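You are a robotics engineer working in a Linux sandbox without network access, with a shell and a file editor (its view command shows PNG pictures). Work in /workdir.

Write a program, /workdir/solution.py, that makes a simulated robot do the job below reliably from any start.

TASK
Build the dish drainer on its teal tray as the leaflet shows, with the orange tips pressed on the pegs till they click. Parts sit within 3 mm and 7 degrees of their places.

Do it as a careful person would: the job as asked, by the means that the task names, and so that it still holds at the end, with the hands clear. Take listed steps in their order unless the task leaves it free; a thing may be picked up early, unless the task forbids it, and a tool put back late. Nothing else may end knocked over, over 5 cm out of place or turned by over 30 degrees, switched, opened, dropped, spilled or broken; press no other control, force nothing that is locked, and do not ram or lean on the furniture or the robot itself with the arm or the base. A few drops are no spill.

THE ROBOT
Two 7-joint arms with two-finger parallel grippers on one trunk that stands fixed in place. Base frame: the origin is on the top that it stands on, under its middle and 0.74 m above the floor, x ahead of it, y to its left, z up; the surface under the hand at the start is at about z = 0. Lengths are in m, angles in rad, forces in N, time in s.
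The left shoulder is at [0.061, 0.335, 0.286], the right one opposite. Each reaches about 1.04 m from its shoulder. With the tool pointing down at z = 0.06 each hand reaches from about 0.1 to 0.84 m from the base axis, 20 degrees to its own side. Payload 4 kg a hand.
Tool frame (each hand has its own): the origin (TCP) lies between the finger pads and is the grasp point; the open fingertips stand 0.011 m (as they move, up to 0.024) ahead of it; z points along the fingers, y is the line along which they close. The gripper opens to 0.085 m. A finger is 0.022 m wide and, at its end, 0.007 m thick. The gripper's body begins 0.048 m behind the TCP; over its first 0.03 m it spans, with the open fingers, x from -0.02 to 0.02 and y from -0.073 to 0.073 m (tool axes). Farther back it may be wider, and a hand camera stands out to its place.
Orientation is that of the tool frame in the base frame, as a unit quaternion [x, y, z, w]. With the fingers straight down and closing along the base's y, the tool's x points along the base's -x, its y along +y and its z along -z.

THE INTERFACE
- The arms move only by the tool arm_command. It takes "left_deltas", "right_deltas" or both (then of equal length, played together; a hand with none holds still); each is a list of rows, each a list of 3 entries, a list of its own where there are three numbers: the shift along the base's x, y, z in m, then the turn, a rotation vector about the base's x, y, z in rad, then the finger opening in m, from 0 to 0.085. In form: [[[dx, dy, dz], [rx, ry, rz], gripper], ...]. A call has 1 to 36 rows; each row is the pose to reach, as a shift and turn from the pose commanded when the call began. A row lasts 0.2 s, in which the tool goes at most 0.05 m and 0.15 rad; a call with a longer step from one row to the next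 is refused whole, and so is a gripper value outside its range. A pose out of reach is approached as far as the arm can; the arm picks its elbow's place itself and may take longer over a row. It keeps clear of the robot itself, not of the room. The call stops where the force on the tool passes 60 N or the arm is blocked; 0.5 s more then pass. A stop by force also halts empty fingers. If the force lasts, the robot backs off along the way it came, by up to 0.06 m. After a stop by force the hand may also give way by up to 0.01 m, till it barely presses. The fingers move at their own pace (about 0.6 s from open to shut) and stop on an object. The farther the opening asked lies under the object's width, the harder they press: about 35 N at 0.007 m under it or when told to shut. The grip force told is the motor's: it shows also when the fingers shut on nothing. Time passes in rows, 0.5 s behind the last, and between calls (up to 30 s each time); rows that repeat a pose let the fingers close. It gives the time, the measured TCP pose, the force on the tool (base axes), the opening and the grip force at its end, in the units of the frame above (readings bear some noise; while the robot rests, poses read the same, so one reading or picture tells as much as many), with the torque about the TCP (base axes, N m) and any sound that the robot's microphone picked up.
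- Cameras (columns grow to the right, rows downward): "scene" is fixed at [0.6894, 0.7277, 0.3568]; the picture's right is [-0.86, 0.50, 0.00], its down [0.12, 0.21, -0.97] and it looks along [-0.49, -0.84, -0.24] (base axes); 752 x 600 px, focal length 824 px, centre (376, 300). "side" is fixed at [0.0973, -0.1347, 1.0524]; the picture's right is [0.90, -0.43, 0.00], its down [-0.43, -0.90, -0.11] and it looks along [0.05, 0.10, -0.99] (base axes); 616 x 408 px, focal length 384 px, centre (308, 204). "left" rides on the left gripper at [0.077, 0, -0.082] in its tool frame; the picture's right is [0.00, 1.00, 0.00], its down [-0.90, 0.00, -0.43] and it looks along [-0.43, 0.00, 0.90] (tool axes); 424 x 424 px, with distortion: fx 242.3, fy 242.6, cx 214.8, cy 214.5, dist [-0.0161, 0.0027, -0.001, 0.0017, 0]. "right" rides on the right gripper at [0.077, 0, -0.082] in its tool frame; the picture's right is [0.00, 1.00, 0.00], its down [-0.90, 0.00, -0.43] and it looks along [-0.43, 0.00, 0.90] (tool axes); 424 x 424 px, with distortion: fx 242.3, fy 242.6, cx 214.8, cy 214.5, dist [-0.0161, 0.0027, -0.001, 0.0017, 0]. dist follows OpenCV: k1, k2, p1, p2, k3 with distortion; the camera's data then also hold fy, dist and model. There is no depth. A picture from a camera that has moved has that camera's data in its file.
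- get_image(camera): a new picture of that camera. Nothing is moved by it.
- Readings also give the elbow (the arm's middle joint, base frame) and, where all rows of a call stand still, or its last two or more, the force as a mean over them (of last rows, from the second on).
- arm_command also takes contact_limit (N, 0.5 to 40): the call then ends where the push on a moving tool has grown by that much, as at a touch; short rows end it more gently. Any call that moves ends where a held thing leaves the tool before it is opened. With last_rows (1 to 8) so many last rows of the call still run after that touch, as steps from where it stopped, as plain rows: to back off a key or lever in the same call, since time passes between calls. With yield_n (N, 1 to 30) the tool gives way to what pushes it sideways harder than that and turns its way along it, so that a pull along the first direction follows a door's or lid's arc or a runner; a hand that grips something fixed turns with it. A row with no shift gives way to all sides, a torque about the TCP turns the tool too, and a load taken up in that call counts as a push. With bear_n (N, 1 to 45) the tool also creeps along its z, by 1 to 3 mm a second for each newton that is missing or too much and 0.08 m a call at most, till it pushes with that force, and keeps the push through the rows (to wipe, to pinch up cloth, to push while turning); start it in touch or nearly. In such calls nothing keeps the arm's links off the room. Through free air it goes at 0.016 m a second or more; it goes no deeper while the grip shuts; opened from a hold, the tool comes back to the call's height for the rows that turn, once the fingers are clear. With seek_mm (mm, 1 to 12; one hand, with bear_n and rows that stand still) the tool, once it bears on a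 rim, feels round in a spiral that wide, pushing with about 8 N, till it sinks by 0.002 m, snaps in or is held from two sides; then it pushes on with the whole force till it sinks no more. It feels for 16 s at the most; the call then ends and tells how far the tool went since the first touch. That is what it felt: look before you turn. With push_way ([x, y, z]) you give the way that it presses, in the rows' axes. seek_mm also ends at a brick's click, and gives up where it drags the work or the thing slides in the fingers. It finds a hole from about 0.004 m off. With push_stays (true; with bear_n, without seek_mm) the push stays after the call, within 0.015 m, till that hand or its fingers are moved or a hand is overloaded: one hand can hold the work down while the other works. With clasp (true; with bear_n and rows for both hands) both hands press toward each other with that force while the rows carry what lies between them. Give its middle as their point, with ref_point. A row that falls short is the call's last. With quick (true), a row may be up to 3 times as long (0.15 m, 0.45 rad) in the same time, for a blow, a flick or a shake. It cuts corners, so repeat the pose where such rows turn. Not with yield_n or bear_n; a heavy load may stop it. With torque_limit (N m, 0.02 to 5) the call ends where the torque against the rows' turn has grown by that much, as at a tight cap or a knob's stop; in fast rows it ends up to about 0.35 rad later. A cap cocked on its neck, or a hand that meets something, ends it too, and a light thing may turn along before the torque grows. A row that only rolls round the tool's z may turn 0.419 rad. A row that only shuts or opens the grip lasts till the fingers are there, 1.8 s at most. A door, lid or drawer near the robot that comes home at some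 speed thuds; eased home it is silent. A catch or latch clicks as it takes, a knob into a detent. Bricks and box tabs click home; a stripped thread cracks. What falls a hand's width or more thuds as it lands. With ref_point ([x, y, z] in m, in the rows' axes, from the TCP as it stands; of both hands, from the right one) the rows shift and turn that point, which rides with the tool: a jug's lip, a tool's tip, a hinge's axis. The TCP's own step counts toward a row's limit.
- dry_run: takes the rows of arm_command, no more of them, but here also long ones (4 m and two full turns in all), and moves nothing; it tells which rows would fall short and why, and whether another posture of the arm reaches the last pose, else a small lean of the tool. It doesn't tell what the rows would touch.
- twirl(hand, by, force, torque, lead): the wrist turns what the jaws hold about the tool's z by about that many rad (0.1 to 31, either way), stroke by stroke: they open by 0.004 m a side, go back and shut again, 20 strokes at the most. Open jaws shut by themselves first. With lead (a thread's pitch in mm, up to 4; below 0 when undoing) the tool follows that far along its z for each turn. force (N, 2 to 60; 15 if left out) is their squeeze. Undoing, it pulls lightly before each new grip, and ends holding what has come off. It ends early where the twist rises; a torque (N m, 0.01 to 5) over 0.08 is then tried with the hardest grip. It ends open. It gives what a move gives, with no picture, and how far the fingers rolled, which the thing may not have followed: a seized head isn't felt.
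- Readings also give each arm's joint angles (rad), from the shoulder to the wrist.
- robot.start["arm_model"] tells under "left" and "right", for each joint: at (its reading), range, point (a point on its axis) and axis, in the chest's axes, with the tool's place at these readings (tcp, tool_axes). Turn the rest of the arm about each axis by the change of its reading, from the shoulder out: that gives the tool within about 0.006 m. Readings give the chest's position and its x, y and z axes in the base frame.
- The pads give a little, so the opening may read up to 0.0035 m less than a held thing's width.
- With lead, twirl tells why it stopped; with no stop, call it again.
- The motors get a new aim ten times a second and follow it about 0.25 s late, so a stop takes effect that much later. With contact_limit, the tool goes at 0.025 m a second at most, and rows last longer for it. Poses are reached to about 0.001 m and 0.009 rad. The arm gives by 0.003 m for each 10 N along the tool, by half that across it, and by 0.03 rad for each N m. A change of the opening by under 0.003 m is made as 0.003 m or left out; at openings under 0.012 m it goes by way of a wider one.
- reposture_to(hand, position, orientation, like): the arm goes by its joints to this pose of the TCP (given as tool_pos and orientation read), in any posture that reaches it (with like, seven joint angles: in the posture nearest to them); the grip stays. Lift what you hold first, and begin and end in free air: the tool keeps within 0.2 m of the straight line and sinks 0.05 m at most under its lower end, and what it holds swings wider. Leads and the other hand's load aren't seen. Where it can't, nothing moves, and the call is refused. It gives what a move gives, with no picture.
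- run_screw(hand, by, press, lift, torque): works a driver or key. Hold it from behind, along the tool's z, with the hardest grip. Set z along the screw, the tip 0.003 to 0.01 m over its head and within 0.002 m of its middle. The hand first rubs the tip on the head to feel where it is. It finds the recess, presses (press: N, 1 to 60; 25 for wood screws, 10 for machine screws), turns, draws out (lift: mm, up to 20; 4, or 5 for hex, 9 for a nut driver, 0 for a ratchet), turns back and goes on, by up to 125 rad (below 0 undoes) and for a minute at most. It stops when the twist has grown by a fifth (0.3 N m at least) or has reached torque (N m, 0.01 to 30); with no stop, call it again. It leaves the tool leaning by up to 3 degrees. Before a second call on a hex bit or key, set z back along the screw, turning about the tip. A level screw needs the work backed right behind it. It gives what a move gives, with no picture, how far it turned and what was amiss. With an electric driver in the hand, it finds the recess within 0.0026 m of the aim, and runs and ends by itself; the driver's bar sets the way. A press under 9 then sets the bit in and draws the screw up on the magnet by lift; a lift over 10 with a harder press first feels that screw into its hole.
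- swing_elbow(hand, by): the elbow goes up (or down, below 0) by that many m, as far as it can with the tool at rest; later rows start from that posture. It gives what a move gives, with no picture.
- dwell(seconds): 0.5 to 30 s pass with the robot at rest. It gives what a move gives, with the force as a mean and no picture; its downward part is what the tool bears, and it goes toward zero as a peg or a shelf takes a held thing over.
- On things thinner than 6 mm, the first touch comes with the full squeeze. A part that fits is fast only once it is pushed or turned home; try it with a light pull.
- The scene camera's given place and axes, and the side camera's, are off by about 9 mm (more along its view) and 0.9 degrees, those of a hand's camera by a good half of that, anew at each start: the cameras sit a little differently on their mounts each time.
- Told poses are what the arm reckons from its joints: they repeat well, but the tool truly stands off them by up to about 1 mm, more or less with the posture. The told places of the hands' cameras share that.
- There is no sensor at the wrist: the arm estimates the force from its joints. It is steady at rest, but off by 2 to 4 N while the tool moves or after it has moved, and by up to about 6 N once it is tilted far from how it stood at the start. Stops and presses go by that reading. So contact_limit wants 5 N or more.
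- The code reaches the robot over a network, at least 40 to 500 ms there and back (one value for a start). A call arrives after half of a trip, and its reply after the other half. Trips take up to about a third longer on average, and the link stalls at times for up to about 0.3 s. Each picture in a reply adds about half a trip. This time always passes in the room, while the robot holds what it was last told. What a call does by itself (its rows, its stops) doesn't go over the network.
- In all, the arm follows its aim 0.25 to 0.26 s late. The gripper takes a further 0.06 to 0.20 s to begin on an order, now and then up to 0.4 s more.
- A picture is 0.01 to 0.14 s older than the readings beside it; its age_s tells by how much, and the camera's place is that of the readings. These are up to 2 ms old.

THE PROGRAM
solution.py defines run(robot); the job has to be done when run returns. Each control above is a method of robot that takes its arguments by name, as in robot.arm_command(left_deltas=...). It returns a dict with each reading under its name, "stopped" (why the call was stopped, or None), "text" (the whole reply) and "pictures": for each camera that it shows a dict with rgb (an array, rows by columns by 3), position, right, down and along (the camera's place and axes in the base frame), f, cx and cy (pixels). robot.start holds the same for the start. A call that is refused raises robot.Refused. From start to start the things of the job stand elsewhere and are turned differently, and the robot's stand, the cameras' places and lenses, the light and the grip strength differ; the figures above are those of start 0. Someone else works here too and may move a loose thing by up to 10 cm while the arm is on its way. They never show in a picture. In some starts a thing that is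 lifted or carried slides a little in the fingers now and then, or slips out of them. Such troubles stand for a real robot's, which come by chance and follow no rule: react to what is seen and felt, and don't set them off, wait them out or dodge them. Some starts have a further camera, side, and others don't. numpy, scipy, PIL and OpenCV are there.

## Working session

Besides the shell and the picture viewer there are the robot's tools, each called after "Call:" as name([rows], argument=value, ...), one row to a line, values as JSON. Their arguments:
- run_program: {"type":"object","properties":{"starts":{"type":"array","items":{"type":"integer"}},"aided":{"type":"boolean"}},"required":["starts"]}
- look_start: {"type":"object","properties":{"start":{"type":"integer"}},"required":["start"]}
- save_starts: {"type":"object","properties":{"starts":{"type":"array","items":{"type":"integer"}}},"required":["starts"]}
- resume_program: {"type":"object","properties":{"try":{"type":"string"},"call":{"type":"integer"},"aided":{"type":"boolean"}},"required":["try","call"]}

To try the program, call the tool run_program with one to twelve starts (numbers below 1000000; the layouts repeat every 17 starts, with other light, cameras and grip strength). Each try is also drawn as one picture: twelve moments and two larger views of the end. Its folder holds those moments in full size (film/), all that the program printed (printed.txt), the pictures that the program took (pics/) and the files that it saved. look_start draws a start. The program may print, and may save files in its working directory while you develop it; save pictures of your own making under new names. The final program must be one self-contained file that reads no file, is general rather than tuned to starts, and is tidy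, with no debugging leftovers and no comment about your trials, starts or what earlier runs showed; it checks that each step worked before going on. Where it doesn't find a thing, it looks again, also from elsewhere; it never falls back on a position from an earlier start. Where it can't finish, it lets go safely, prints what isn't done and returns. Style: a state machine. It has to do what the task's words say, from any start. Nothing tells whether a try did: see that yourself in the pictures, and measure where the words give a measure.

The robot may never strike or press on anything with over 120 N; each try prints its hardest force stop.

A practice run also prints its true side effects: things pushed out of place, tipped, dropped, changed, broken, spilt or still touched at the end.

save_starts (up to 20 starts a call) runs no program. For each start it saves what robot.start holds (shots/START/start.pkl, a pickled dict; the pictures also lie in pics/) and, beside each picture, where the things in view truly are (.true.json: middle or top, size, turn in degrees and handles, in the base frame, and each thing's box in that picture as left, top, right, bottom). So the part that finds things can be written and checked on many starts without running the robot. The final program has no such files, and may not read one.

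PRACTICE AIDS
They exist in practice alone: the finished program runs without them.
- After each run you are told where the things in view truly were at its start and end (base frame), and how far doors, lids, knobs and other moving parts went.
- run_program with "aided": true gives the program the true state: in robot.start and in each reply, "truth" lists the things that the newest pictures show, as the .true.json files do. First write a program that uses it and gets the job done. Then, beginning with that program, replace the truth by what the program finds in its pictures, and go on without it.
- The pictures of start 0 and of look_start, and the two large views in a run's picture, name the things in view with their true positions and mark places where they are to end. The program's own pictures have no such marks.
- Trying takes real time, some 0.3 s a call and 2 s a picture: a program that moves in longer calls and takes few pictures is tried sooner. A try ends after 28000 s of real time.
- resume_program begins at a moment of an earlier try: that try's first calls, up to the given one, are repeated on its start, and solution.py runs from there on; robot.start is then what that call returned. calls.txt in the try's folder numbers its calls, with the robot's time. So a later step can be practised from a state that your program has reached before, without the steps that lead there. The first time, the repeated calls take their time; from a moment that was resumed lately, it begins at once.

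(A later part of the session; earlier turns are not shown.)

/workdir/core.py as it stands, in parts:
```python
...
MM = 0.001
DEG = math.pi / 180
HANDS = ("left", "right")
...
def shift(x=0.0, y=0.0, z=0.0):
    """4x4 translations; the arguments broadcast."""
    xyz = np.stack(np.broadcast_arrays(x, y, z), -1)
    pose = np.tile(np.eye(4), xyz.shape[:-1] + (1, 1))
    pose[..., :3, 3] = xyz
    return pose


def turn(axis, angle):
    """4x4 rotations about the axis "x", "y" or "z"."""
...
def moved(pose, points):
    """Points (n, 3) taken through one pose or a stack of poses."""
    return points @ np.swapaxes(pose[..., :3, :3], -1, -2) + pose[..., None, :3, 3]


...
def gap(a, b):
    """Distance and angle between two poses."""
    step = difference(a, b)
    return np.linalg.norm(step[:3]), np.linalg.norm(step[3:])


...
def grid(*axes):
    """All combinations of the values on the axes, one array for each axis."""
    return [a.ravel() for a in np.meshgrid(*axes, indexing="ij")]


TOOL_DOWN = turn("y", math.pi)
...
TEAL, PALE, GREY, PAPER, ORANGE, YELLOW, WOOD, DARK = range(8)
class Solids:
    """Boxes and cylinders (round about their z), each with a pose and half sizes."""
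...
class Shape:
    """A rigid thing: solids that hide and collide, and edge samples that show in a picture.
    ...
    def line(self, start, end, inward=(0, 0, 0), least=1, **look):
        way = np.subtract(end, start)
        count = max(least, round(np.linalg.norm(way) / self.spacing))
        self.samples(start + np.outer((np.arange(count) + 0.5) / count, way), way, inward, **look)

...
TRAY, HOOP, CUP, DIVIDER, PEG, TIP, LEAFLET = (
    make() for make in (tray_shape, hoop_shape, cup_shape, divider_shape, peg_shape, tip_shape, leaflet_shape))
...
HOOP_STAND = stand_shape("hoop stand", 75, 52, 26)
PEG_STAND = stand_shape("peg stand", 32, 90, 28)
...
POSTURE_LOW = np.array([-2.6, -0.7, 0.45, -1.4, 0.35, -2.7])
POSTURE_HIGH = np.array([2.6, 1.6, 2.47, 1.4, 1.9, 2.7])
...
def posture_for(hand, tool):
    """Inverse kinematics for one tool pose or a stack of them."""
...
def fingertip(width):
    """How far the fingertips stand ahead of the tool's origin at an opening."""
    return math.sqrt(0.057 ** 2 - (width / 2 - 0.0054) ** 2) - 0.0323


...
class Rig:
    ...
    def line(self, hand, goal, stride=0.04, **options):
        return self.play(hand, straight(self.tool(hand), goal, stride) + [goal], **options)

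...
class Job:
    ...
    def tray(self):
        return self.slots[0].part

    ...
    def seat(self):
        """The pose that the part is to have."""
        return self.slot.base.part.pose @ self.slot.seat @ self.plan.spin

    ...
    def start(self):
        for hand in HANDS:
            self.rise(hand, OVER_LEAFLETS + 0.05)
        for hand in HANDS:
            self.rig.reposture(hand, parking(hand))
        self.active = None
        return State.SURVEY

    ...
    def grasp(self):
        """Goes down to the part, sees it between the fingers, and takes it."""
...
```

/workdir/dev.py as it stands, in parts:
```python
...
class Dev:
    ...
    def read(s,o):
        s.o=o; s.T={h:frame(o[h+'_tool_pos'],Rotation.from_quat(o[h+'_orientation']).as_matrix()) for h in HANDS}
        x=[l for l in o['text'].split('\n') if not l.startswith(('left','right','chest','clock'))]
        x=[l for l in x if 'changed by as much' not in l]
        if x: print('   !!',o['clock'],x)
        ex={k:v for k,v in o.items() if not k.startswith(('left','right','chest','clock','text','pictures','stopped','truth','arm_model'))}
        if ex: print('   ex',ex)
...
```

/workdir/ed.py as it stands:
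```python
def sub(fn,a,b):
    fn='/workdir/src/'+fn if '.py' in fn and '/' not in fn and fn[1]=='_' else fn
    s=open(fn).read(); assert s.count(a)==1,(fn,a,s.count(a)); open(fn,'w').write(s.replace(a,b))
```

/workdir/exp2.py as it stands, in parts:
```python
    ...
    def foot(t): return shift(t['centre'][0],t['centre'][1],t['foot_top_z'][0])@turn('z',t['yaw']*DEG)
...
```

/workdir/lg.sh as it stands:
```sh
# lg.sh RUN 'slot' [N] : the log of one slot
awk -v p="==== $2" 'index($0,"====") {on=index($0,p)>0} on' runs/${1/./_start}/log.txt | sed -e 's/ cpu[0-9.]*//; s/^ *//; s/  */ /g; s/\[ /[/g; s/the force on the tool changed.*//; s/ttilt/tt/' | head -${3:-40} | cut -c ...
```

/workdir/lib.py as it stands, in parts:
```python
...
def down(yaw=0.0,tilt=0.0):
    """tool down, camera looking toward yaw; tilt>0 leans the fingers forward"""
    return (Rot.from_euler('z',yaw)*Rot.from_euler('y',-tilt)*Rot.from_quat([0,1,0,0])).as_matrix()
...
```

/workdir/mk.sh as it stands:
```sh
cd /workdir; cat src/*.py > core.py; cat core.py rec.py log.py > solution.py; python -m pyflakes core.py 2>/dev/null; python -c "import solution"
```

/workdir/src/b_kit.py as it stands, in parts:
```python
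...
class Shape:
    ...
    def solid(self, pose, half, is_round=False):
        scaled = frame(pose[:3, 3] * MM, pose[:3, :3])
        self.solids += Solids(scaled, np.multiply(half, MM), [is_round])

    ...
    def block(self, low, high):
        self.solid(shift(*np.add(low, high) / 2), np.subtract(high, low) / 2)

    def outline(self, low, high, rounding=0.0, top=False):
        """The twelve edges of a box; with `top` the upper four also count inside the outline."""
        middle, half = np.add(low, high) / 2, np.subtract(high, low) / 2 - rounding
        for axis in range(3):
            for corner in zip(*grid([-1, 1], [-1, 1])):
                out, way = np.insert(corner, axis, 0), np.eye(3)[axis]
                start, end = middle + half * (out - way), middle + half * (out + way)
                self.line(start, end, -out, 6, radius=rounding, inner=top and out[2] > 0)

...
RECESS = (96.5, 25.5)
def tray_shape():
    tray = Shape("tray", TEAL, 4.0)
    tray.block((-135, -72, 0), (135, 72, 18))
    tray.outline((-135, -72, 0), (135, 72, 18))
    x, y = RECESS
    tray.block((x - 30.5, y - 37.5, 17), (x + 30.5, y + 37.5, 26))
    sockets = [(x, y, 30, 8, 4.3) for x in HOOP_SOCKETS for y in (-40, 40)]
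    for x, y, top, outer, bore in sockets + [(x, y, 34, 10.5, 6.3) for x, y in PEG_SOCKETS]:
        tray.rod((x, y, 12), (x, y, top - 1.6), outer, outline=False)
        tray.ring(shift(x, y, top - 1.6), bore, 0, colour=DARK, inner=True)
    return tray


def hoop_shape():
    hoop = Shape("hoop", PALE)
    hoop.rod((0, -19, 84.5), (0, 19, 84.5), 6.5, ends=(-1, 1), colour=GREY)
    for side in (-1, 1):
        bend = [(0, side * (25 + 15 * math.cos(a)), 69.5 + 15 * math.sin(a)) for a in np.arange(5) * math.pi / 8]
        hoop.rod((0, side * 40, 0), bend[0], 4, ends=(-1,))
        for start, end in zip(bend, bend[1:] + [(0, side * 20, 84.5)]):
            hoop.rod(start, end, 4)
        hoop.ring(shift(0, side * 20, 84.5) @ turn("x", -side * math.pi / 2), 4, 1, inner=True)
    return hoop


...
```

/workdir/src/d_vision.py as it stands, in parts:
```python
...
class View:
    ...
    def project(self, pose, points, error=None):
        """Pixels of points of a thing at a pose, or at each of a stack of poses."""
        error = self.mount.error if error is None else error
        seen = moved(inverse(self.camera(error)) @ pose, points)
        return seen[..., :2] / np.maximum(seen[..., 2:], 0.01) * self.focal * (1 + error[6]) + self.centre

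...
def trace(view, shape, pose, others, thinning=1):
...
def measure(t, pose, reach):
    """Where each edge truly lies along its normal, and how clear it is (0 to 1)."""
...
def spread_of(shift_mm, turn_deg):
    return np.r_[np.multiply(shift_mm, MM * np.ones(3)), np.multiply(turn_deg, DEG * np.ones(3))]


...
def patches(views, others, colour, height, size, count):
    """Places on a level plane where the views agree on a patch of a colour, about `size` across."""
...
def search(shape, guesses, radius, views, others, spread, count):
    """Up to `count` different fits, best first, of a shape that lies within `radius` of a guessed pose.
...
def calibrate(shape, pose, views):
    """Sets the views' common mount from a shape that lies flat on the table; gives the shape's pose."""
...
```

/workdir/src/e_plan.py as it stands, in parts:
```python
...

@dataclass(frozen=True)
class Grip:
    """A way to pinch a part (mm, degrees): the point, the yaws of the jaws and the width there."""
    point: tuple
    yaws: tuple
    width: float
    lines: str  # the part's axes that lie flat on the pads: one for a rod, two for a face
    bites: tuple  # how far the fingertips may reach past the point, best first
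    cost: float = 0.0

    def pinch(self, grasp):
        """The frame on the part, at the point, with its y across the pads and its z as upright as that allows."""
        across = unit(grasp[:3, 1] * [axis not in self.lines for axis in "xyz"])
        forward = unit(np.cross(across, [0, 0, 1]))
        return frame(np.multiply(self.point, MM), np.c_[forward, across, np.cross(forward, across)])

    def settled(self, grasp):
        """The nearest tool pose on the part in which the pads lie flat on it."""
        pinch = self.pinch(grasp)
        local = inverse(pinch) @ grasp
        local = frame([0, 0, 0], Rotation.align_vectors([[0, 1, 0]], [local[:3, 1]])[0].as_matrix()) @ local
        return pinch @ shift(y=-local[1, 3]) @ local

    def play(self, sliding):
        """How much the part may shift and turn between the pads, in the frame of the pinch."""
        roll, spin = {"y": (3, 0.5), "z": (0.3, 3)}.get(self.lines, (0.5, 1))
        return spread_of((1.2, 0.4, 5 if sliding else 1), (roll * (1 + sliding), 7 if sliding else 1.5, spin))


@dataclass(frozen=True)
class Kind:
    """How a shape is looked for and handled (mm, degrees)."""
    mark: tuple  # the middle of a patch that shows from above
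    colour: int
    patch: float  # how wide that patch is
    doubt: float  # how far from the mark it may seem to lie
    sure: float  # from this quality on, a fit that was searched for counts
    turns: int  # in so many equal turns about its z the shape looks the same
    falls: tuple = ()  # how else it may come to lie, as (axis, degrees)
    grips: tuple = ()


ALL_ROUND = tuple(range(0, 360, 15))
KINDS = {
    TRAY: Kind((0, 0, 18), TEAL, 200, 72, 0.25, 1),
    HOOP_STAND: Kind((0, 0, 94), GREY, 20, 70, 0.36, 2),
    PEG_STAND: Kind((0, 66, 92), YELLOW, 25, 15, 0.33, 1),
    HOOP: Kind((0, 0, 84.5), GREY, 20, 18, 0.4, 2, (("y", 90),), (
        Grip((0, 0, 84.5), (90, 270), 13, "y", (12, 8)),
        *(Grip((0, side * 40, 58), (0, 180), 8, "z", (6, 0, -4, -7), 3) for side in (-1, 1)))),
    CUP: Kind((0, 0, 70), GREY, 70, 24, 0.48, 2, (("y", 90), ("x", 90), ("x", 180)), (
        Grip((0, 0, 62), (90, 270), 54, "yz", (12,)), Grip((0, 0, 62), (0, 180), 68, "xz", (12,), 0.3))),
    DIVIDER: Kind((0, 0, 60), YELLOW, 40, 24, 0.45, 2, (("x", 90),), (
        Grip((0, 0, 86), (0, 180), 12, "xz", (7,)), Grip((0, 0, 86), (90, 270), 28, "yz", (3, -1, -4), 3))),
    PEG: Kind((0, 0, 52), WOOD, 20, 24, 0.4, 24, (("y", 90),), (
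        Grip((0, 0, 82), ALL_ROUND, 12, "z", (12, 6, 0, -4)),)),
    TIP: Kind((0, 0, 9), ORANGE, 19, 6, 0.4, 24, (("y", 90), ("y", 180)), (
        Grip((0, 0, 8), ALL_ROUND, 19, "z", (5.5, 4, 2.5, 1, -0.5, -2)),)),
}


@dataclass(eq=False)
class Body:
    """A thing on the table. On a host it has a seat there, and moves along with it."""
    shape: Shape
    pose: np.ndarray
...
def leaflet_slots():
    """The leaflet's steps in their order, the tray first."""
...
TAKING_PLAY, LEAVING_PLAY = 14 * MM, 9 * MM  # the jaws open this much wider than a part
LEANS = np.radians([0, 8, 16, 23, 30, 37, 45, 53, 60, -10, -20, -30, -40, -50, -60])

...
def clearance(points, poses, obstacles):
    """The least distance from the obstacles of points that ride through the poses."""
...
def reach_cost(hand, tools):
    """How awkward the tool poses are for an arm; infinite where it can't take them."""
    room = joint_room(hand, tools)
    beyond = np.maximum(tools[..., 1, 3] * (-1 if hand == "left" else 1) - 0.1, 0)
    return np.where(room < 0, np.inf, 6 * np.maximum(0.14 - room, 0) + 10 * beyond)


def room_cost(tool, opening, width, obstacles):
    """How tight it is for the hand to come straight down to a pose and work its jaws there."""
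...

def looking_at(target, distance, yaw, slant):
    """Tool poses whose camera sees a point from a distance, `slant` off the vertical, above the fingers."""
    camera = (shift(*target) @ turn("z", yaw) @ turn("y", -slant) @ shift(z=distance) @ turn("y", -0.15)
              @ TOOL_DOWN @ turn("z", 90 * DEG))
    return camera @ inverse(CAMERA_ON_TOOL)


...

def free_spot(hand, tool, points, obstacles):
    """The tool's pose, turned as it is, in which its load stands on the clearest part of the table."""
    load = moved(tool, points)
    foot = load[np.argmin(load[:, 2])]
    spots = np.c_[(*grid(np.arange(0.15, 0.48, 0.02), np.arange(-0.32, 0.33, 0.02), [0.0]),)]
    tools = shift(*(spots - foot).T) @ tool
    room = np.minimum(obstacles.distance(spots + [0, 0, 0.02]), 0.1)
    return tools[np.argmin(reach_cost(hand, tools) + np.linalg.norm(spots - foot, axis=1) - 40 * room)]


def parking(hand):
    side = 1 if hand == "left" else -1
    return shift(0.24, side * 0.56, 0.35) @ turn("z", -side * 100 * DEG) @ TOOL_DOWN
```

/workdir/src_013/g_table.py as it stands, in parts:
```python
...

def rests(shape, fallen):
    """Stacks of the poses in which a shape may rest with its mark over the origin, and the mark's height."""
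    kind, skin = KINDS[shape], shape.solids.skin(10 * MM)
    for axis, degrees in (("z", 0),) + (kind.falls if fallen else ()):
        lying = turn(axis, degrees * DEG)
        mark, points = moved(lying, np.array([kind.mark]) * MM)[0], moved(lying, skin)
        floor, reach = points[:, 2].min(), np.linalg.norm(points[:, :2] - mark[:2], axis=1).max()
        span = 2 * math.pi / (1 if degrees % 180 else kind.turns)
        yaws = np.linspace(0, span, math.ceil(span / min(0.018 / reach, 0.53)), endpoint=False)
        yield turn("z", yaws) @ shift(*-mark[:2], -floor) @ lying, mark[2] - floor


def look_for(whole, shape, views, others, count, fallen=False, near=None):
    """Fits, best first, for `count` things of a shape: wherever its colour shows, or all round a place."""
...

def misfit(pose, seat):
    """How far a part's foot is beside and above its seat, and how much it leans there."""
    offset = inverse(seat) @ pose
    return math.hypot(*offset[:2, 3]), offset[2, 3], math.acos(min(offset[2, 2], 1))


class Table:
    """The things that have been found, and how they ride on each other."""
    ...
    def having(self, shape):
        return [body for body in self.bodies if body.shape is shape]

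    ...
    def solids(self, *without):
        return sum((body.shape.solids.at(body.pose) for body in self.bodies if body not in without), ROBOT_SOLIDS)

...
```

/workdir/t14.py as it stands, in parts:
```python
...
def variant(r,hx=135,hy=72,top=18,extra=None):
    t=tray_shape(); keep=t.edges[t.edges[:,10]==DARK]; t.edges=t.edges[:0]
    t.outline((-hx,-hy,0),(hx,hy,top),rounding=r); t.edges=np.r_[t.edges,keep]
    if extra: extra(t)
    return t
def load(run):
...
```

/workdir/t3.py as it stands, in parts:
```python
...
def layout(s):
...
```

```bash
cd /workdir; cat > t15.py <<'E'
from t14 import *
VW=[]
T=variant(1.0)
for i in (1,2,4,6,7):
    M,cal,S=load(f'013_start{i}')
    for h in HANDS:
        f=calibrate(T,foot(cal[h][0].t),cal[h]); VW+=[(v,f.pose) for v in cal[h]]
def score(mk,colour):
    s=Shape('x',colour,4.0); s.solids=Solids(); mk(s); tot=n=0; off=[]
    for v,p in VW:
        t=trace(v,s,p,Solids())
        if not len(t.points): continue
        q,c=measure(t,p,2); o=((q-v.project(p,t.points))*t.normals).sum(1); tot+=(c*np.exp(-(o/0.7)**2)).sum(); n+=len(c)
    return tot/n
def rect(cx,cy,hx,hy,z,sign):
    def mk(s):
        for side in (-1,1):
            s.line((cx+side*hx,cy-hy+5,z),(cx+side*hx,cy+hy-5,z),(-side*sign,0,0),inner=True)
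            s.line((cx-hx+5,cy+side*hy,z),(cx+hx-5,cy+side*hy,z),(0,-side*sign,0),inner=True)
    return mk
for name,args,z0,sign in (('recess in',(96.5,25.5,27.5,34.5),26,1),('recess out',(96.5,25.5,30.5,37.5),26,-1),('rim in',(0,0,131,68),18,1)):
    print(name)
    for dz in (-2,-1,0,1): print('  z',z0+dz,np.array([score(rect(args[0],args[1],args[2]+d,args[3]+d,z0+dz,sign),DARK) for d in np.arange(-2,2.1,0.5)]))
E
time python t15.py
```

```text
recess in
  z 24 [0.04 0.08 0.18 0.33 0.43 0.41 0.31 0.18 0.09]
  z 25 [0.06 0.12 0.22 0.33 0.38 0.33 0.26 0.18 0.1 ]
  z 26 [0.11 0.16 0.24 0.3  0.31 0.25 0.21 0.18 0.12]
  z 27 [0.14 0.18 0.23 0.25 0.23 0.19 0.17 0.17 0.14]
recess out
  z 24 [0.01 0.03 0.07 0.16 0.31 0.42 0.39 0.25 0.11]
  z 25 [0.01 0.02 0.08 0.2  0.36 0.43 0.37 0.22 0.09]
  z 26 [0.01 0.04 0.11 0.24 0.37 0.38 0.31 0.2  0.09]
  z 27 [0.03 0.07 0.15 0.25 0.34 0.31 0.24 0.18 0.1 ]
rim in
  z 16 [0.02 0.02 0.02 0.04 0.1  0.22 0.36 0.43 0.38]
  z 17 [0.02 0.02 0.02 0.06 0.16 0.34 0.48 0.45 0.29]
  z 18 [0.02 0.03 0.05 0.13 0.27 0.46 0.51 0.36 0.17]
  z 19 [0.04 0.07 0.13 0.22 0.35 0.46 0.42 0.24 0.09]
real	0m26.680s
user	0m25.206s
sys	0m1.382s
```

```bash
cd /workdir; python - <<'E'
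from ed import sub
sub('b_kit.py','''    tray.block((-135, -72, 0), (135, 72, 18))
    tray.outline((-135, -72, 0), (135, 72, 18))
    x, y = RECESS
    tray.block((x - 30.5, y - 37.5, 17), (x + 30.5, y + 37.5, 26))
''','''    tray.block((-134.5, -71.5, 0), (134.5, 71.5, 14))
    tray.walls((0, 0), (134.5, 71.5), 12, 17.5)
    tray.walls(RECESS, (31, 38), 12, 26)
    tray.outline((-135, -72, 0), (135, 72, 18), rounding=1)
''')
sub('b_kit.py','''    def outline(self,''','''    def walls(self, middle, half, foot, top):
        """Four walls, 3 mm thick, round a rectangle."""
        for axis, side in zip(*grid([0, 1], [-1, 1])):
            way = np.eye(2)[axis]
            self.solid(shift(*(middle + side * way * np.subtract(half, 1.5)), (foot + top) / 2),
                       (*np.where(way, 1.5, half), (top - foot) / 2))

    def outline(self,''')
sub('b_kit.py','''    for side in (-1, 1):
        cup.block((side * 25.5 - 1.5, -34, 0), (side * 25.5 + 1.5, 34, 78))
        cup.block((-27, side * 32.5 - 1.5, 0), (27, side * 32.5 + 1.5, 78))
''','''    cup.walls((0, 0), (27, 34), 0, 78)
    for side in (-1, 1):
''')
E
sh mk.sh; python - <<'E'
import pickle,json
s=pickle.load(open('/workdir/shots/0/start.pkl','rb'))
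print([j['range'] for j in s['arm_model']['left']['joints']] if 'joints' in s['arm_model']['left'] else s['arm_model']['left'].keys())
E
ls *.py; sed -n 1,40p t5.py 2>/dev/null
```

```text
dict_keys(['at', 'range', 'point', 'axis', 'slides', 'tcp', 'tool_axes'])
b1.py
b2.py
core.py
dev.py
ed.py
exp1.py
exp2.py
fv.py
fv2.py
fv3.py
geo.py
kin.py
lib.py
log.py
m_p2.py
m_parts.py
m_tray.py
meas.py
mkhand.py
mont.py
rec.py
replay.py
rp.py
slides.py
slips.py
solution.py
summ.py
t1.py
t10.py
t11.py
t12.py
t13.py
t14.py
t15.py
t2.py
t3.py
t4.py
t5.py
t6.py
t7.py
t7b.py
t8.py
t9.py
th.py
tr.py
tv.py
from t3 import *
for s in range(17):
    B=layout(s); tray=[b for b in B if b.shape is TRAY][0]; obs=sum((b.shape.solids.at(b.pose) for b in B if b.shape is LEAFLET),ROBOT_SOLIDS)
    for h in HANDS:
        t=time.time(); V=viewpoints(h,tray.pose[:3,3],0.3,(10,28),obs,5,parking(h)); 
        print(s,h[0],[int(math.degrees(math.atan2(T[1,0],T[0,0]))) for T in V],[route(h,a,b,hand_skin(85),obs) is not None for a,b in zip([parking(h)]+V,V)].count(False),round(time.time()-t,1),end=' | ')
    print()
for h in HANDS:
    k=1 if h=='left' else -1; T=parking(h); print(posture_for(h,T))
    for x,y in ((0.2,0.36),(0.46,0.3),(0.27,0.06)):
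        T2=viewpoints(h,(x,k*y,0),0.48,(0,10,20),ROBOT_SOLIDS,1,T,0.31)[0]; print(h,T2[:3,3],posture_for(h,T2),len(route(h,T,T2,hand_skin(85),ROBOT_SOLIDS,0.3))); T=T2
```

```bash
cd /workdir; python - <<'E'
from ed import sub
s=open('src/e_plan.py').read()
a=s.index('@dataclass\nclass Plan:'); b=s.index('def looking_at(')
new='''@dataclass
class Plan:
    """One part's way: the tool's pose on the part, and how the part is to end."""
    hand: str
    part: Body
    grip: Grip
    grasp: np.ndarray
    ending: np.ndarray  # its turn in the seat or, where it is only put aside, its pose on the table
    cost: float
    aside: bool

    @property
    def width(self):
        return self.grip.width * MM

    def resembles(self, other):
        distance, angle = gap(self.grasp, other.grasp)
        return self.hand == other.hand and self.part is other.part and distance < 0.02 and angle < 0.45


@functools.lru_cache(maxsize=None)
def grasps_of(shape):
    """Every tool pose on a shape, with its grip and its cost."""
    rows = []
    for grip in KINDS[shape].grips:
        yaw, lean, bite = grid(np.radians(grip.yaws), LEANS, np.array(grip.bites) * MM)
        poses = (shift(*np.multiply(grip.point, MM)) @ turn("z", yaw) @ turn("y", -lean) @ TOOL_DOWN
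                 @ shift(z=bite - fingertip(grip.width * MM)))
        rows += zip(poses, itertools.repeat(grip), grip.cost + (bite.max() - bite) * 80)
    return [np.array(column) for column in zip(*rows)]


def working_cost(hand, tools):
    """How awkward it is to come down to these tool poses; the camera sees best when it leans down."""
    pitch, roll = np.arctan2(-tools[..., 2, 0], -tools[..., 2, 2]), np.abs(tools[..., 2, 1])
    cost = reach_cost(hand, tools) + reach_cost(hand, shift(z=0.12) @ tools) / 2 + np.maximum(0.8 * pitch, -3 * pitch)
    return np.where((np.abs(pitch) > 72 * DEG) | (roll > 0.6), np.inf, cost + 3 * roll)


def plans_for(part, seat, obstacles, hand_costs, held=None):
    """Ways to bring a part to a seat, or with no seat to a free place of the table, best first.

    With `held` (grasp, grip) the part is in the hand already.
    """
    grasps, grips, costs = (np.array([value]) for value in (*held, 0.0)) if held else grasps_of(part.shape)
    if seat is None:
        endings, ending_costs = free_places(part, obstacles)
    else:
        endings, ending_costs = turn("z", np.linspace(0, 2 * math.pi, KINDS[part.shape].turns, endpoint=False)), 0
    picks, targets, options, known = part.pose @ grasps, endings if seat is None else seat @ endings, [], {}
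    for hand, hand_cost in hand_costs.items():
        taking = hand_cost + costs + (0 if held else working_cost(hand, picks))
        for g in np.flatnonzero(np.isfinite(taking)):
            puts = targets @ grasps[g]
            travel = np.abs(posture_for(hand, puts) - posture_for(hand, picks[g])).sum(-1)
            total = taking[g] + 0.06 * travel + working_cost(hand, puts) + ending_costs
            options += [(total[e], hand, g, e) for e in np.flatnonzero(np.isfinite(total))]

    def room(tool, grip, play):
        key = (np.round(tool, 4) + 0.0).tobytes()
        if key not in known:
            known[key] = room_cost(tool, grip.width * MM + play, grip.width * MM, obstacles)
        return known[key]

    waiting = []
    for cost, hand, g, e in sorted(options, key=lambda option: option[0]):
        while waiting and waiting[0].cost <= cost:
            yield waiting.pop(0)
        cost += 0 if held else room(picks[g], grips[g], TAKING_PLAY)
        cost += room(targets[e] @ grasps[g], grips[g], LEAVING_PLAY) if np.isfinite(cost) else 0
        if np.isfinite(cost):
            waiting.append(Plan(hand, part, grips[g], grasps[g], endings[e], cost, seat is None))
            waiting.sort(key=lambda plan: plan.cost)
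    yield from waiting


def rests(shape):
    """The ways in which a shape rests on a level, with its middle over the origin, and what each costs."""
    skin = shape.solids.skin(10 * MM)
    for axis, degrees, cost in KINDS[shape].rests:
        points = moved(turn(axis, degrees * DEG), skin)
        yield shift(*-(points.min(0) + points.max(0))[:2] / 2, -points[:, 2].min()) @ turn(axis, degrees * DEG), cost


def free_places(part, obstacles):
    """Poses in which a part may be put on the clearest spots of the table, and their costs."""
    spots = np.c_[(*grid(np.arange(0.14, 0.5, 0.02), np.arange(-0.34, 0.35, 0.02), [0.0]),)]
    room = np.minimum(obstacles.distance(spots + [0, 0, 0.015]), 0.09) - 0.03 * np.linalg.norm(spots - part.pose[:3, 3], axis=1)
    skin, poses, costs = part.shape.solids.skin(10 * MM), [], []
    for _ in range(4):
        spot = spots[np.argmax(room)]
        room[np.linalg.norm(spots - spot, axis=1) < 0.14] = -1
        for (rest, cost), yaw in itertools.product(rests(part.shape), np.radians(ALL_ROUND[::2])):
            poses.append(shift(*spot) @ turn("z", yaw) @ rest)
            costs.append(cost if clearance(skin, poses[-1:], obstacles) > 6 * MM else np.inf)
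    return np.array(poses), np.array(costs)


'''
s=s[:a]+new+s[b:]
a=s.index('def free_spot('); b=s.index('def parking(')
s=s[:a]+s[b:]
a=s.index('ALL_ROUND = '); b=s.index('@dataclass(eq=False)\nclass Body')
s=s[:a]+'''ALL_ROUND = tuple(range(0, 360, 15))
KINDS = {
    TRAY: Kind((0, 0, 18), TEAL, 200, 72, 0.25, 1),
    HOOP_STAND: Kind((0, 0, 94), GREY, 20, 70, 0.36, 2),
    PEG_STAND: Kind((0, 66, 92), YELLOW, 25, 15, 0.33, 1),
    HOOP: Kind((0, 0, 84.5), GREY, 20, 18, 0.4, 2, (("y", 88, 0), ("y", -88, 0)), (
        Grip((0, 0, 84.5), (90, 270), 13, "y", (12, 8, 4)),
        *(Grip((0, side * 40, z), ALL_ROUND, 8, "z", (6, 2, -2, -5), cost) for side in (-1, 1) for z, cost in ((58, 4), (25, 6))))),
    CUP: Kind((0, 0, 70), GREY, 70, 24, 0.48, 2,
              (("z", 0, 0), ("y", 90, 3), ("y", -90, 3), ("x", 90, 3), ("x", -90, 3), ("x", 180, math.inf)), (
        *(Grip((0, 0, z), (90, 270), 54, "yz", (12,), cost) for z, cost in ((62, 0), (45, 2), (22, 3))),
        *(Grip((0, 0, z), (0, 180), 68, "xz", (12,), cost) for z, cost in ((62, 0.3), (45, 2.3), (22, 3.3))))),
    DIVIDER: Kind((0, 0, 60), YELLOW, 40, 24, 0.45, 2, (("x", 87, 0), ("x", -87, 0)), (
        Grip((0, 0, 86), (0, 180), 12, "xz", (7,)), Grip((0, 0, 86), (90, 270), 28, "yz", (6, 3, 0, -3), 3),
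        Grip((0, 0, 40), (90, 270), 46.6, "z", (6, 2, -2), 6))),
    PEG: Kind((0, 0, 52), WOOD, 20, 24, 0.4, 24, (("y", 90, 2), ("z", 0, 0)), tuple(
        Grip((0, 0, z), ALL_ROUND, 12, "z", (12, 6, 2, -2), cost) for z, cost in ((82, 0), (55, 3), (20, 4)))),
    TIP: Kind((0, 0, 9), ORANGE, 19, 6, 0.4, 24, (("z", 0, 0), ("y", 90, 3), ("y", 180, math.inf)), (
        Grip((0, 0, 8), ALL_ROUND, 19, "z", (5.5, 4, 2.5, 1, -0.5, -2)),)),
}


'''+s[b:]
open('src/e_plan.py','w').write(s)
sub('e_plan.py','    falls: tuple = ()  # how else it may come to lie, as (axis, degrees)','    rests: tuple = ()  # how it may lie on the table: axis, degrees, and the cost of leaving it so')
sub('e_plan.py','LEANS = np.radians([0, 8, 16, 23, 30, 37, 45, 53, 60, -10, -20, -30, -40, -50, -60])','LEANS = np.radians([0, 8, 16, 23, 30, 37, 45, 53, 60, 68, *range(75, 300, 15), *range(-60, 0, 10)])')
s=open('src/g_table.py').read()
a=s.index('def rests('); b=s.index('def misfit(')
s=s[:a]+'''def look_for(whole, shape, views, others, count):
    """Fits, best first, for `count` things of a shape that stand on the table where its colour shows."""
    kind = KINDS[shape]
    mark, span = np.multiply(kind.mark, MM), 2 * math.pi / kind.turns
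    reach = np.linalg.norm(shape.solids.skin(10 * MM)[:, :2] - mark[:2], axis=1).max()
    poses = turn("z", np.linspace(0, span, math.ceil(span / min(0.018 / reach, 0.53)), endpoint=False)) @ shift(*-mark[:2])
    guesses = [shift(*spot[:2]) @ poses for spot in patches(views, others, kind.colour, mark[2], kind.patch * MM, 4 * count)]
    return search(whole, guesses, kind.doubt * MM, views, others, spread_of((6, 6, 2), (0.7, 0.7, 5)), 3 + 2 * count)


'''+s[b:]
open('src/g_table.py','w').write(s)
E
sh mk.sh; cat t3.py | head -20
cat > t16.py <<'E'
# plans for fallen parts
from tv import *
import sys,json,core
from t3 import layout
from multiprocessing import Pool
def world(s,name):
    B=layout(s); tray=[b for b in B if b.shape is TRAY][0]; S=leaflet_slots(); S[0].part=tray; T=Table(); T.bodies=[b for b in B]
    for sl in S[1:]:
        free=[b for b in T.having(sl.shape) if b not in [x.part for x in S]]
        if sl.name==name: return T,sl,free[0]
        sl.part=free[0]; sl.part.pose=sl.base.part.pose@sl.seat
def one(a):
    s,name=a; T,sl,p=world(s,name); rng=np.random.default_rng(s); O=T.solids(p); seat=sl.base.part.pose@sl.seat; skin=p.shape.solids.skin(0.01)
    R=[r for r,c in rests(p.shape) if r[2,2]<0.5]; home=p.pose[:3,3]
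    for k in range(500):
        xy=(home+(seat[:3,3]-home)*rng.uniform())[:2]+rng.normal(size=2)*0.06
        p.pose=shift(*xy)@turn('z',rng.uniform(0,7))@R[rng.integers(len(R))]
        if clearance(skin,[p.pose],O)>0.004: break
    H={h:0 for h in HANDS}; t=time.process_time(); d=next(plans_for(p,seat,O,H),None); t1=time.process_time()-t
    if d: return f"D{math.degrees(math.atan2(-d.grasp[2,0],-d.grasp[2,2])):.0f}/{d.cost:.0f}",t1
    a=next(plans_for(p,None,O,H),None)
    if not a: return 'none',t1
    p.pose=a.ending; d=next(plans_for(p,seat,O,H),None)
    return f"A{a.ending[2,2]:.0f}{'D' if d else 'x'}",t1
if __name__=='__main__':
    for name in sys.argv[1:]:
        with Pool(2) as P: R=P.map(one,[(s,name) for s in range(17)],1)
        print(name,' '.join(r[0] for r in R),'t',np.percentile([r[1] for r in R],[50,100]))
E
time python t16.py "hoop 2" "hoop 4" "cutlery cup" divider "peg 1" "peg 3" "tip 3"
```

```text
from tv import *
import json,sys
def layout(s):
    T={}
    for f in glob.glob(f'shots/{s}/pics/*.true.json'):
        for t in json.load(open(f))['things']:
            if t['name'] in SH: T[(t['name'],tuple(t['centre']))]=t
    B=[Body(SH[t['name']],foot(t)) for t in T.values()]
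    by=lambda sh:[b for b in B if b.shape is sh]
    if not by(HOOP_STAND): P=by(HOOP)[0].pose.copy(); P[:3,3]=np.mean([b.pose[:3,3] for b in by(HOOP)],0); P[2,3]=0; B.append(Body(HOOP_STAND,P))
    if not by(PEG_STAND): B.append(Body(PEG_STAND,by(DIVIDER)[0].pose@shift(0,-.066,-.008)))
    return B
if __name__=='__main__':
  for s in map(int,sys.argv[1:]):
    B=layout(s); S=leaflet_slots(); S[0].part=[b for b in B if b.shape is TRAY][0]; last=None; out=[]; t0=time.time()
    for slot in S[1:]:
        seat=slot.base.part.pose@slot.seat; best=None
        for part in [b for b in B if b.shape is slot.shape and all(x.part is not b for x in S)]:
            obs=sum((b.shape.solids.at(b.pose) for b in B if b is not part),ROBOT_SOLIDS)
            p=next(plans_for(part,seat,obs,{h:0.4*(h!=last) for h in HANDS}),None)
hoop 2 A0x D53/9 D60/9 D60/10 D53/11 D60/9 A0D A0x A0D A0x A0D D60/8 A0D D53/12 D60/10 A0x D60/10 t [0.5  0.87]
hoop 4 D60/9 A0x A0D D60/12 A0x D60/10 D60/12 A0x A0D D60/10 D60/8 D60/9 D60/8 D60/12 D53/9 A0x D60/10 t [0.6  1.17]
cutlery cup A0D D53/4 D60/6 A0x D68/3 D53/5 D37/8 A0D A1D A0x A0x A0D A0x A0D A1D A0x D60/4 t [0.05 0.27]
divider A0x A0x A0x A0x D68/8 A0x A0x A0D A0D A0x A0x A0D D53/10 A0x A0x A0x D53/8 t [0.06 0.2 ]
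peg 1 A0x A0D D60/4 A0x A0D A0D A0x A0D A0D D-60/9 A0x D68/5 D60/13 A0D D60/6 D60/4 A0D t [0.64 0.95]
peg 3 D68/6 A0D D60/5 D68/9 A0x D68/4 D68/4 A0x D-60/14 A0x A0x D68/4 D68/8 A0D D60/7 D68/4 D68/5 t [0.55 1.34]
tip 3 A0D D68/5 D68/5 D-50/4 A0D none D68/4 D60/6 none D68/4 none D53/4 D-40/4 A0D D68/4 D68/6 D68/5 t [0.39 1.21]
real	1m1.001s
user	1m50.552s
sys	0m4.786s
```

```bash
cd /workdir; cat > t17.py <<'E'
# which leans are possible at each seat
from t16 import *
def one(a):
    s,name,wide=a; T,sl,p=world(s,name); O=T.solids(p); seat=sl.base.part.pose@sl.seat
    core.POSTURE_LOW[3],core.POSTURE_HIGH[3]=(-wide,wide)
    G,grips,costs=grasps_of(p.shape); spins=turn("z", np.linspace(0, 2 * math.pi, min(KINDS[p.shape].turns,2), endpoint=False)); best=0
    lean=np.degrees(np.arccos(-G[:,2,2])); flat=np.ones(len(G),bool)
    if p.shape is HOOP: flat=np.abs(G[:,1,1])>0.9
    if p.shape is DIVIDER: flat=np.abs(G[:,0,1])>0.9
    for L in (68,60,53,45):
        for g in np.flatnonzero((np.abs(lean-L)<1)&flat):
            for put in seat@spins@G[g]:
                if any(np.isfinite(working_cost(h,put)) for h in HANDS) and np.isfinite(room_cost(put,grips[g].width*MM+LEAVING_PLAY,grips[g].width*MM,O)): return L
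    return 0
if __name__=='__main__':
  for name in sys.argv[1:]:
    for wide in (1.4,2.0):
        with Pool(2) as P: print(name,wide,P.map(one,[(s,name,wide) for s in range(17)],1))
E
time python t17.py "hoop 1" "hoop 4" "cutlery cup" divider "peg 1" "peg 3"
```

```text
hoop 1 1.4 [68, 68, 68, 68, 68, 68, 68, 68, 68, 68, 68, 68, 68, 68, 68, 68, 68]
hoop 1 2.0 [68, 68, 68, 68, 68, 68, 68, 68, 68, 68, 68, 68, 68, 68, 68, 68, 68]
hoop 4 1.4 [68, 53, 68, 68, 68, 68, 68, 60, 68, 68, 68, 68, 68, 68, 53, 45, 68]
hoop 4 2.0 [68, 68, 68, 68, 68, 68, 68, 60, 68, 68, 68, 68, 68, 68, 53, 45, 68]
cutlery cup 1.4 [68, 68, 68, 60, 68, 53, 68, 53, 60, 68, 60, 60, 68, 60, 45, 68, 68]
cutlery cup 2.0 [68, 68, 68, 68, 68, 53, 68, 53, 60, 68, 60, 60, 68, 60, 68, 68, 68]
divider 1.4 [68, 68, 68, 68, 68, 53, 68, 53, 53, 68, 60, 60, 60, 53, 0, 68, 68]
divider 2.0 [68, 68, 68, 68, 68, 53, 68, 53, 53, 68, 60, 60, 68, 53, 68, 68, 68]
peg 1 1.4 [68, 68, 68, 68, 68, 68, 68, 68, 68, 68, 68, 68, 68, 68, 68, 68, 68]
peg 1 2.0 [68, 68, 68, 68, 68, 68, 68, 68, 68, 68, 68, 68, 68, 68, 68, 68, 68]
peg 3 1.4 [68, 68, 68, 68, 68, 68, 68, 60, 68, 68, 60, 68, 68, 68, 68, 68, 68]
peg 3 2.0 [68, 68, 68, 68, 68, 68, 68, 60, 68, 68, 60, 68, 68, 68, 68, 68, 68]
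real	0m37.352s
user	0m56.298s
sys	0m8.771s
```

```bash
cd /workdir; for r in runs/012_start* runs/013_start*; do grep -B3 -E "^  check ->" $r/log.txt | grep -E "peg (ok|NO)" | sed -E 's/ d\[[^]]*\]//; s/  */ /g' | sed "s|^|${r: -8} |"; done | cut -c1-100; bash lg.sh 013.2 "peg 2" 30 | tail -12
```

```text
2_start0  #181 peg ok q0.65 s73 r0.4 tilt 0.3 err [-0.1 -1.4 -1. ] ttilt 0
2_start0  #213 peg ok q0.76 s75 r0.2 tilt 0.4 err [-1.1 -0.3 -1.8] ttilt 0
2_start4  #206 peg ok q0.77 s73 r0.5 tilt 0.4 err [ 0.6 -2. -1.3] ttilt 0
2_start6  #216 peg ok q0.80 s68 r0.7 tilt 0.7 err [ 0.5 0.1 -1. ] ttilt 0
2_start6  #236 peg ok q0.67 s67 r0.7 tilt 0.8 err [ 0.1 0.6 -1.1] ttilt 0
2_start6  #254 peg ok q0.69 s69 r2.1 tilt 2.1 err [ 1.5 3.3 -1.5] ttilt 0
3_start0  #246 peg ok q0.67 s72 r0.2 tilt 0.3 err [-0.6 -1.4 -0.9] ttilt 0
3_start0  #264 peg ok q0.74 s76 r0.9 tilt 0.5 err [-1.1 -0.2 -1.4] ttilt 0
3_start0  #360 peg ok q0.52 s53 r2.4 tilt 3.1 err [-1.8 -0.8 -4.7] ttilt 2
3_start1  #180 peg ok q0.80 s79 r0.6 tilt 0.5 err [ 0.3 -1.1 -1.6] ttilt 0
3_start1  #230 peg ok q0.66 s85 r0.8 tilt 0.4 err [ 0.2 -1.1 -1.1] ttilt 0
3_start1  #253 peg ok q0.74 s89 r1.2 tilt 0.5 err [ 1.1 -1.1 -1. ] ttilt 0
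3_start2  #201 peg ok q0.78 s77 r1.2 tilt 0.6 err [-0.7 -0.5 -1.5] ttilt 0
3_start2  #223 peg ok q0.44 s72 r2.1 tilt 1.9 err [-0.2 -0.1 1.9] ttilt 32
3_start2  #246 peg ok q0.62 s83 r2.2 tilt 1.7 err [-0.1 0.6 -2.4] ttilt 0
3_start3  #237 peg ok q0.57 s79 r0.1 tilt 0.5 err [-0. 1.1 -0.9] ttilt 0
3_start3  #257 peg NO q0.15 s69 r3.5 tilt 3.1 err [-83.8 -61.6 -1.6] ttilt 0
3_start3  #265 peg NO q0.15 s151 r2.7 tilt 2.9 err [-82.2 -61.4 -1. ] ttilt 0
3_start4  #208 peg ok q0.76 s74 r0.2 tilt 0.2 err [ 0.7 -1.6 -1.1] ttilt 0
3_start4  #324 peg ok q0.82 s86 r0.4 tilt 0.5 err [ 1. -2. -0.4] ttilt 0
3_start5  #198 peg ok q0.81 s75 r0.5 tilt 0.3 err [ 0.8 -2.2 -0.9] ttilt 0
3_start5  #220 peg ok q0.67 s79 r0.4 tilt 0.8 err [ 0.1 0.1 -1.1] ttilt 0
3_start5  #240 peg ok q0.75 s88 r0.1 tilt 0.8 err [ 2.7 -1.6 -0.5] ttilt 0
3_start6  #199 peg ok q0.79 s66 r0.4 tilt 0.4 err [ 0.9 -0.5 -1.3] ttilt 0
3_start6  #218 peg ok q0.67 s68 r1.0 tilt 0.9 err [ 0.1 -0.5 -1.5] ttilt 0
3_start6  #236 peg ok q0.69 s73 r0.7 tilt 0.8 err [ 0.1 0.4 -1.4] ttilt 0
3_start7  #301 peg ok q0.77 s71 r0.6 tilt 0.4 err [-0.4 -1.3 -1.5] ttilt 0
3_start7  #367 peg ok q0.68 s77 r0.4 tilt 0.8 err [-1.1 -0.8 -1. ] ttilt 0
3_start7  #387 peg ok q0.65 s87 r0.8 tilt 0.3 err [-0.1 -2.1 -1.2] ttilt 0
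#216 peg ok q0.53(0.53/0.55) s93 d[-1.1 -0.7 -0.1] r0.6 tilt 0.6 err [-14.2 3.6 -37.8] tt 8
#218 tray ok q0.78 s117 d[-0.1 -0.3 -0.3] r0.0 tilt 0.1 err [-1. 1. -1.1] tt 0
#218 peg ok q0.54(0.54/0.54) s92 d[-1.5 -0.6 -0.4] r1.0 tilt 0.7 err [-14.8 3.9 -38.9] tt 9
align -> INSERT #218 t456 misfit [0.5 -1.3 23.4] lean 0.8 w12.0
insert -> PRESS #219 t459 misfit [0.5 -1.3 23.4] lean 0.8 w12.0 left -1.7
#220 tray ok q0.80 s121 d[-0.1 0.2 0.4] r0.1 tilt 0.0 err [-1. 1.2 -0.8] tt 0
#220 peg ok q0.50 s76 d[-0.1 -0.4 -0.6] r0.8 tilt 0.8 err [-13.4 3.6 -37.5] tt 9
press -> RELEASE #220 t459 left -2.0
release -> CHECK #222 t462 
#223 tray ok q0.81 s126 d[0.3 -0. -0.4] r0.0 tilt 0.1 err [-0.8 1.2 -1.1] tt 0
#223 peg ok q0.44 s72 d[0.1 0.8 0.9] r2.1 tilt 1.9 err [-0.2 -0.1 1.9] tt 32
check -> CHOOSE #223 t462 misfit [-0.3 -0.1 0.3] lean 1.9 w21.7
```

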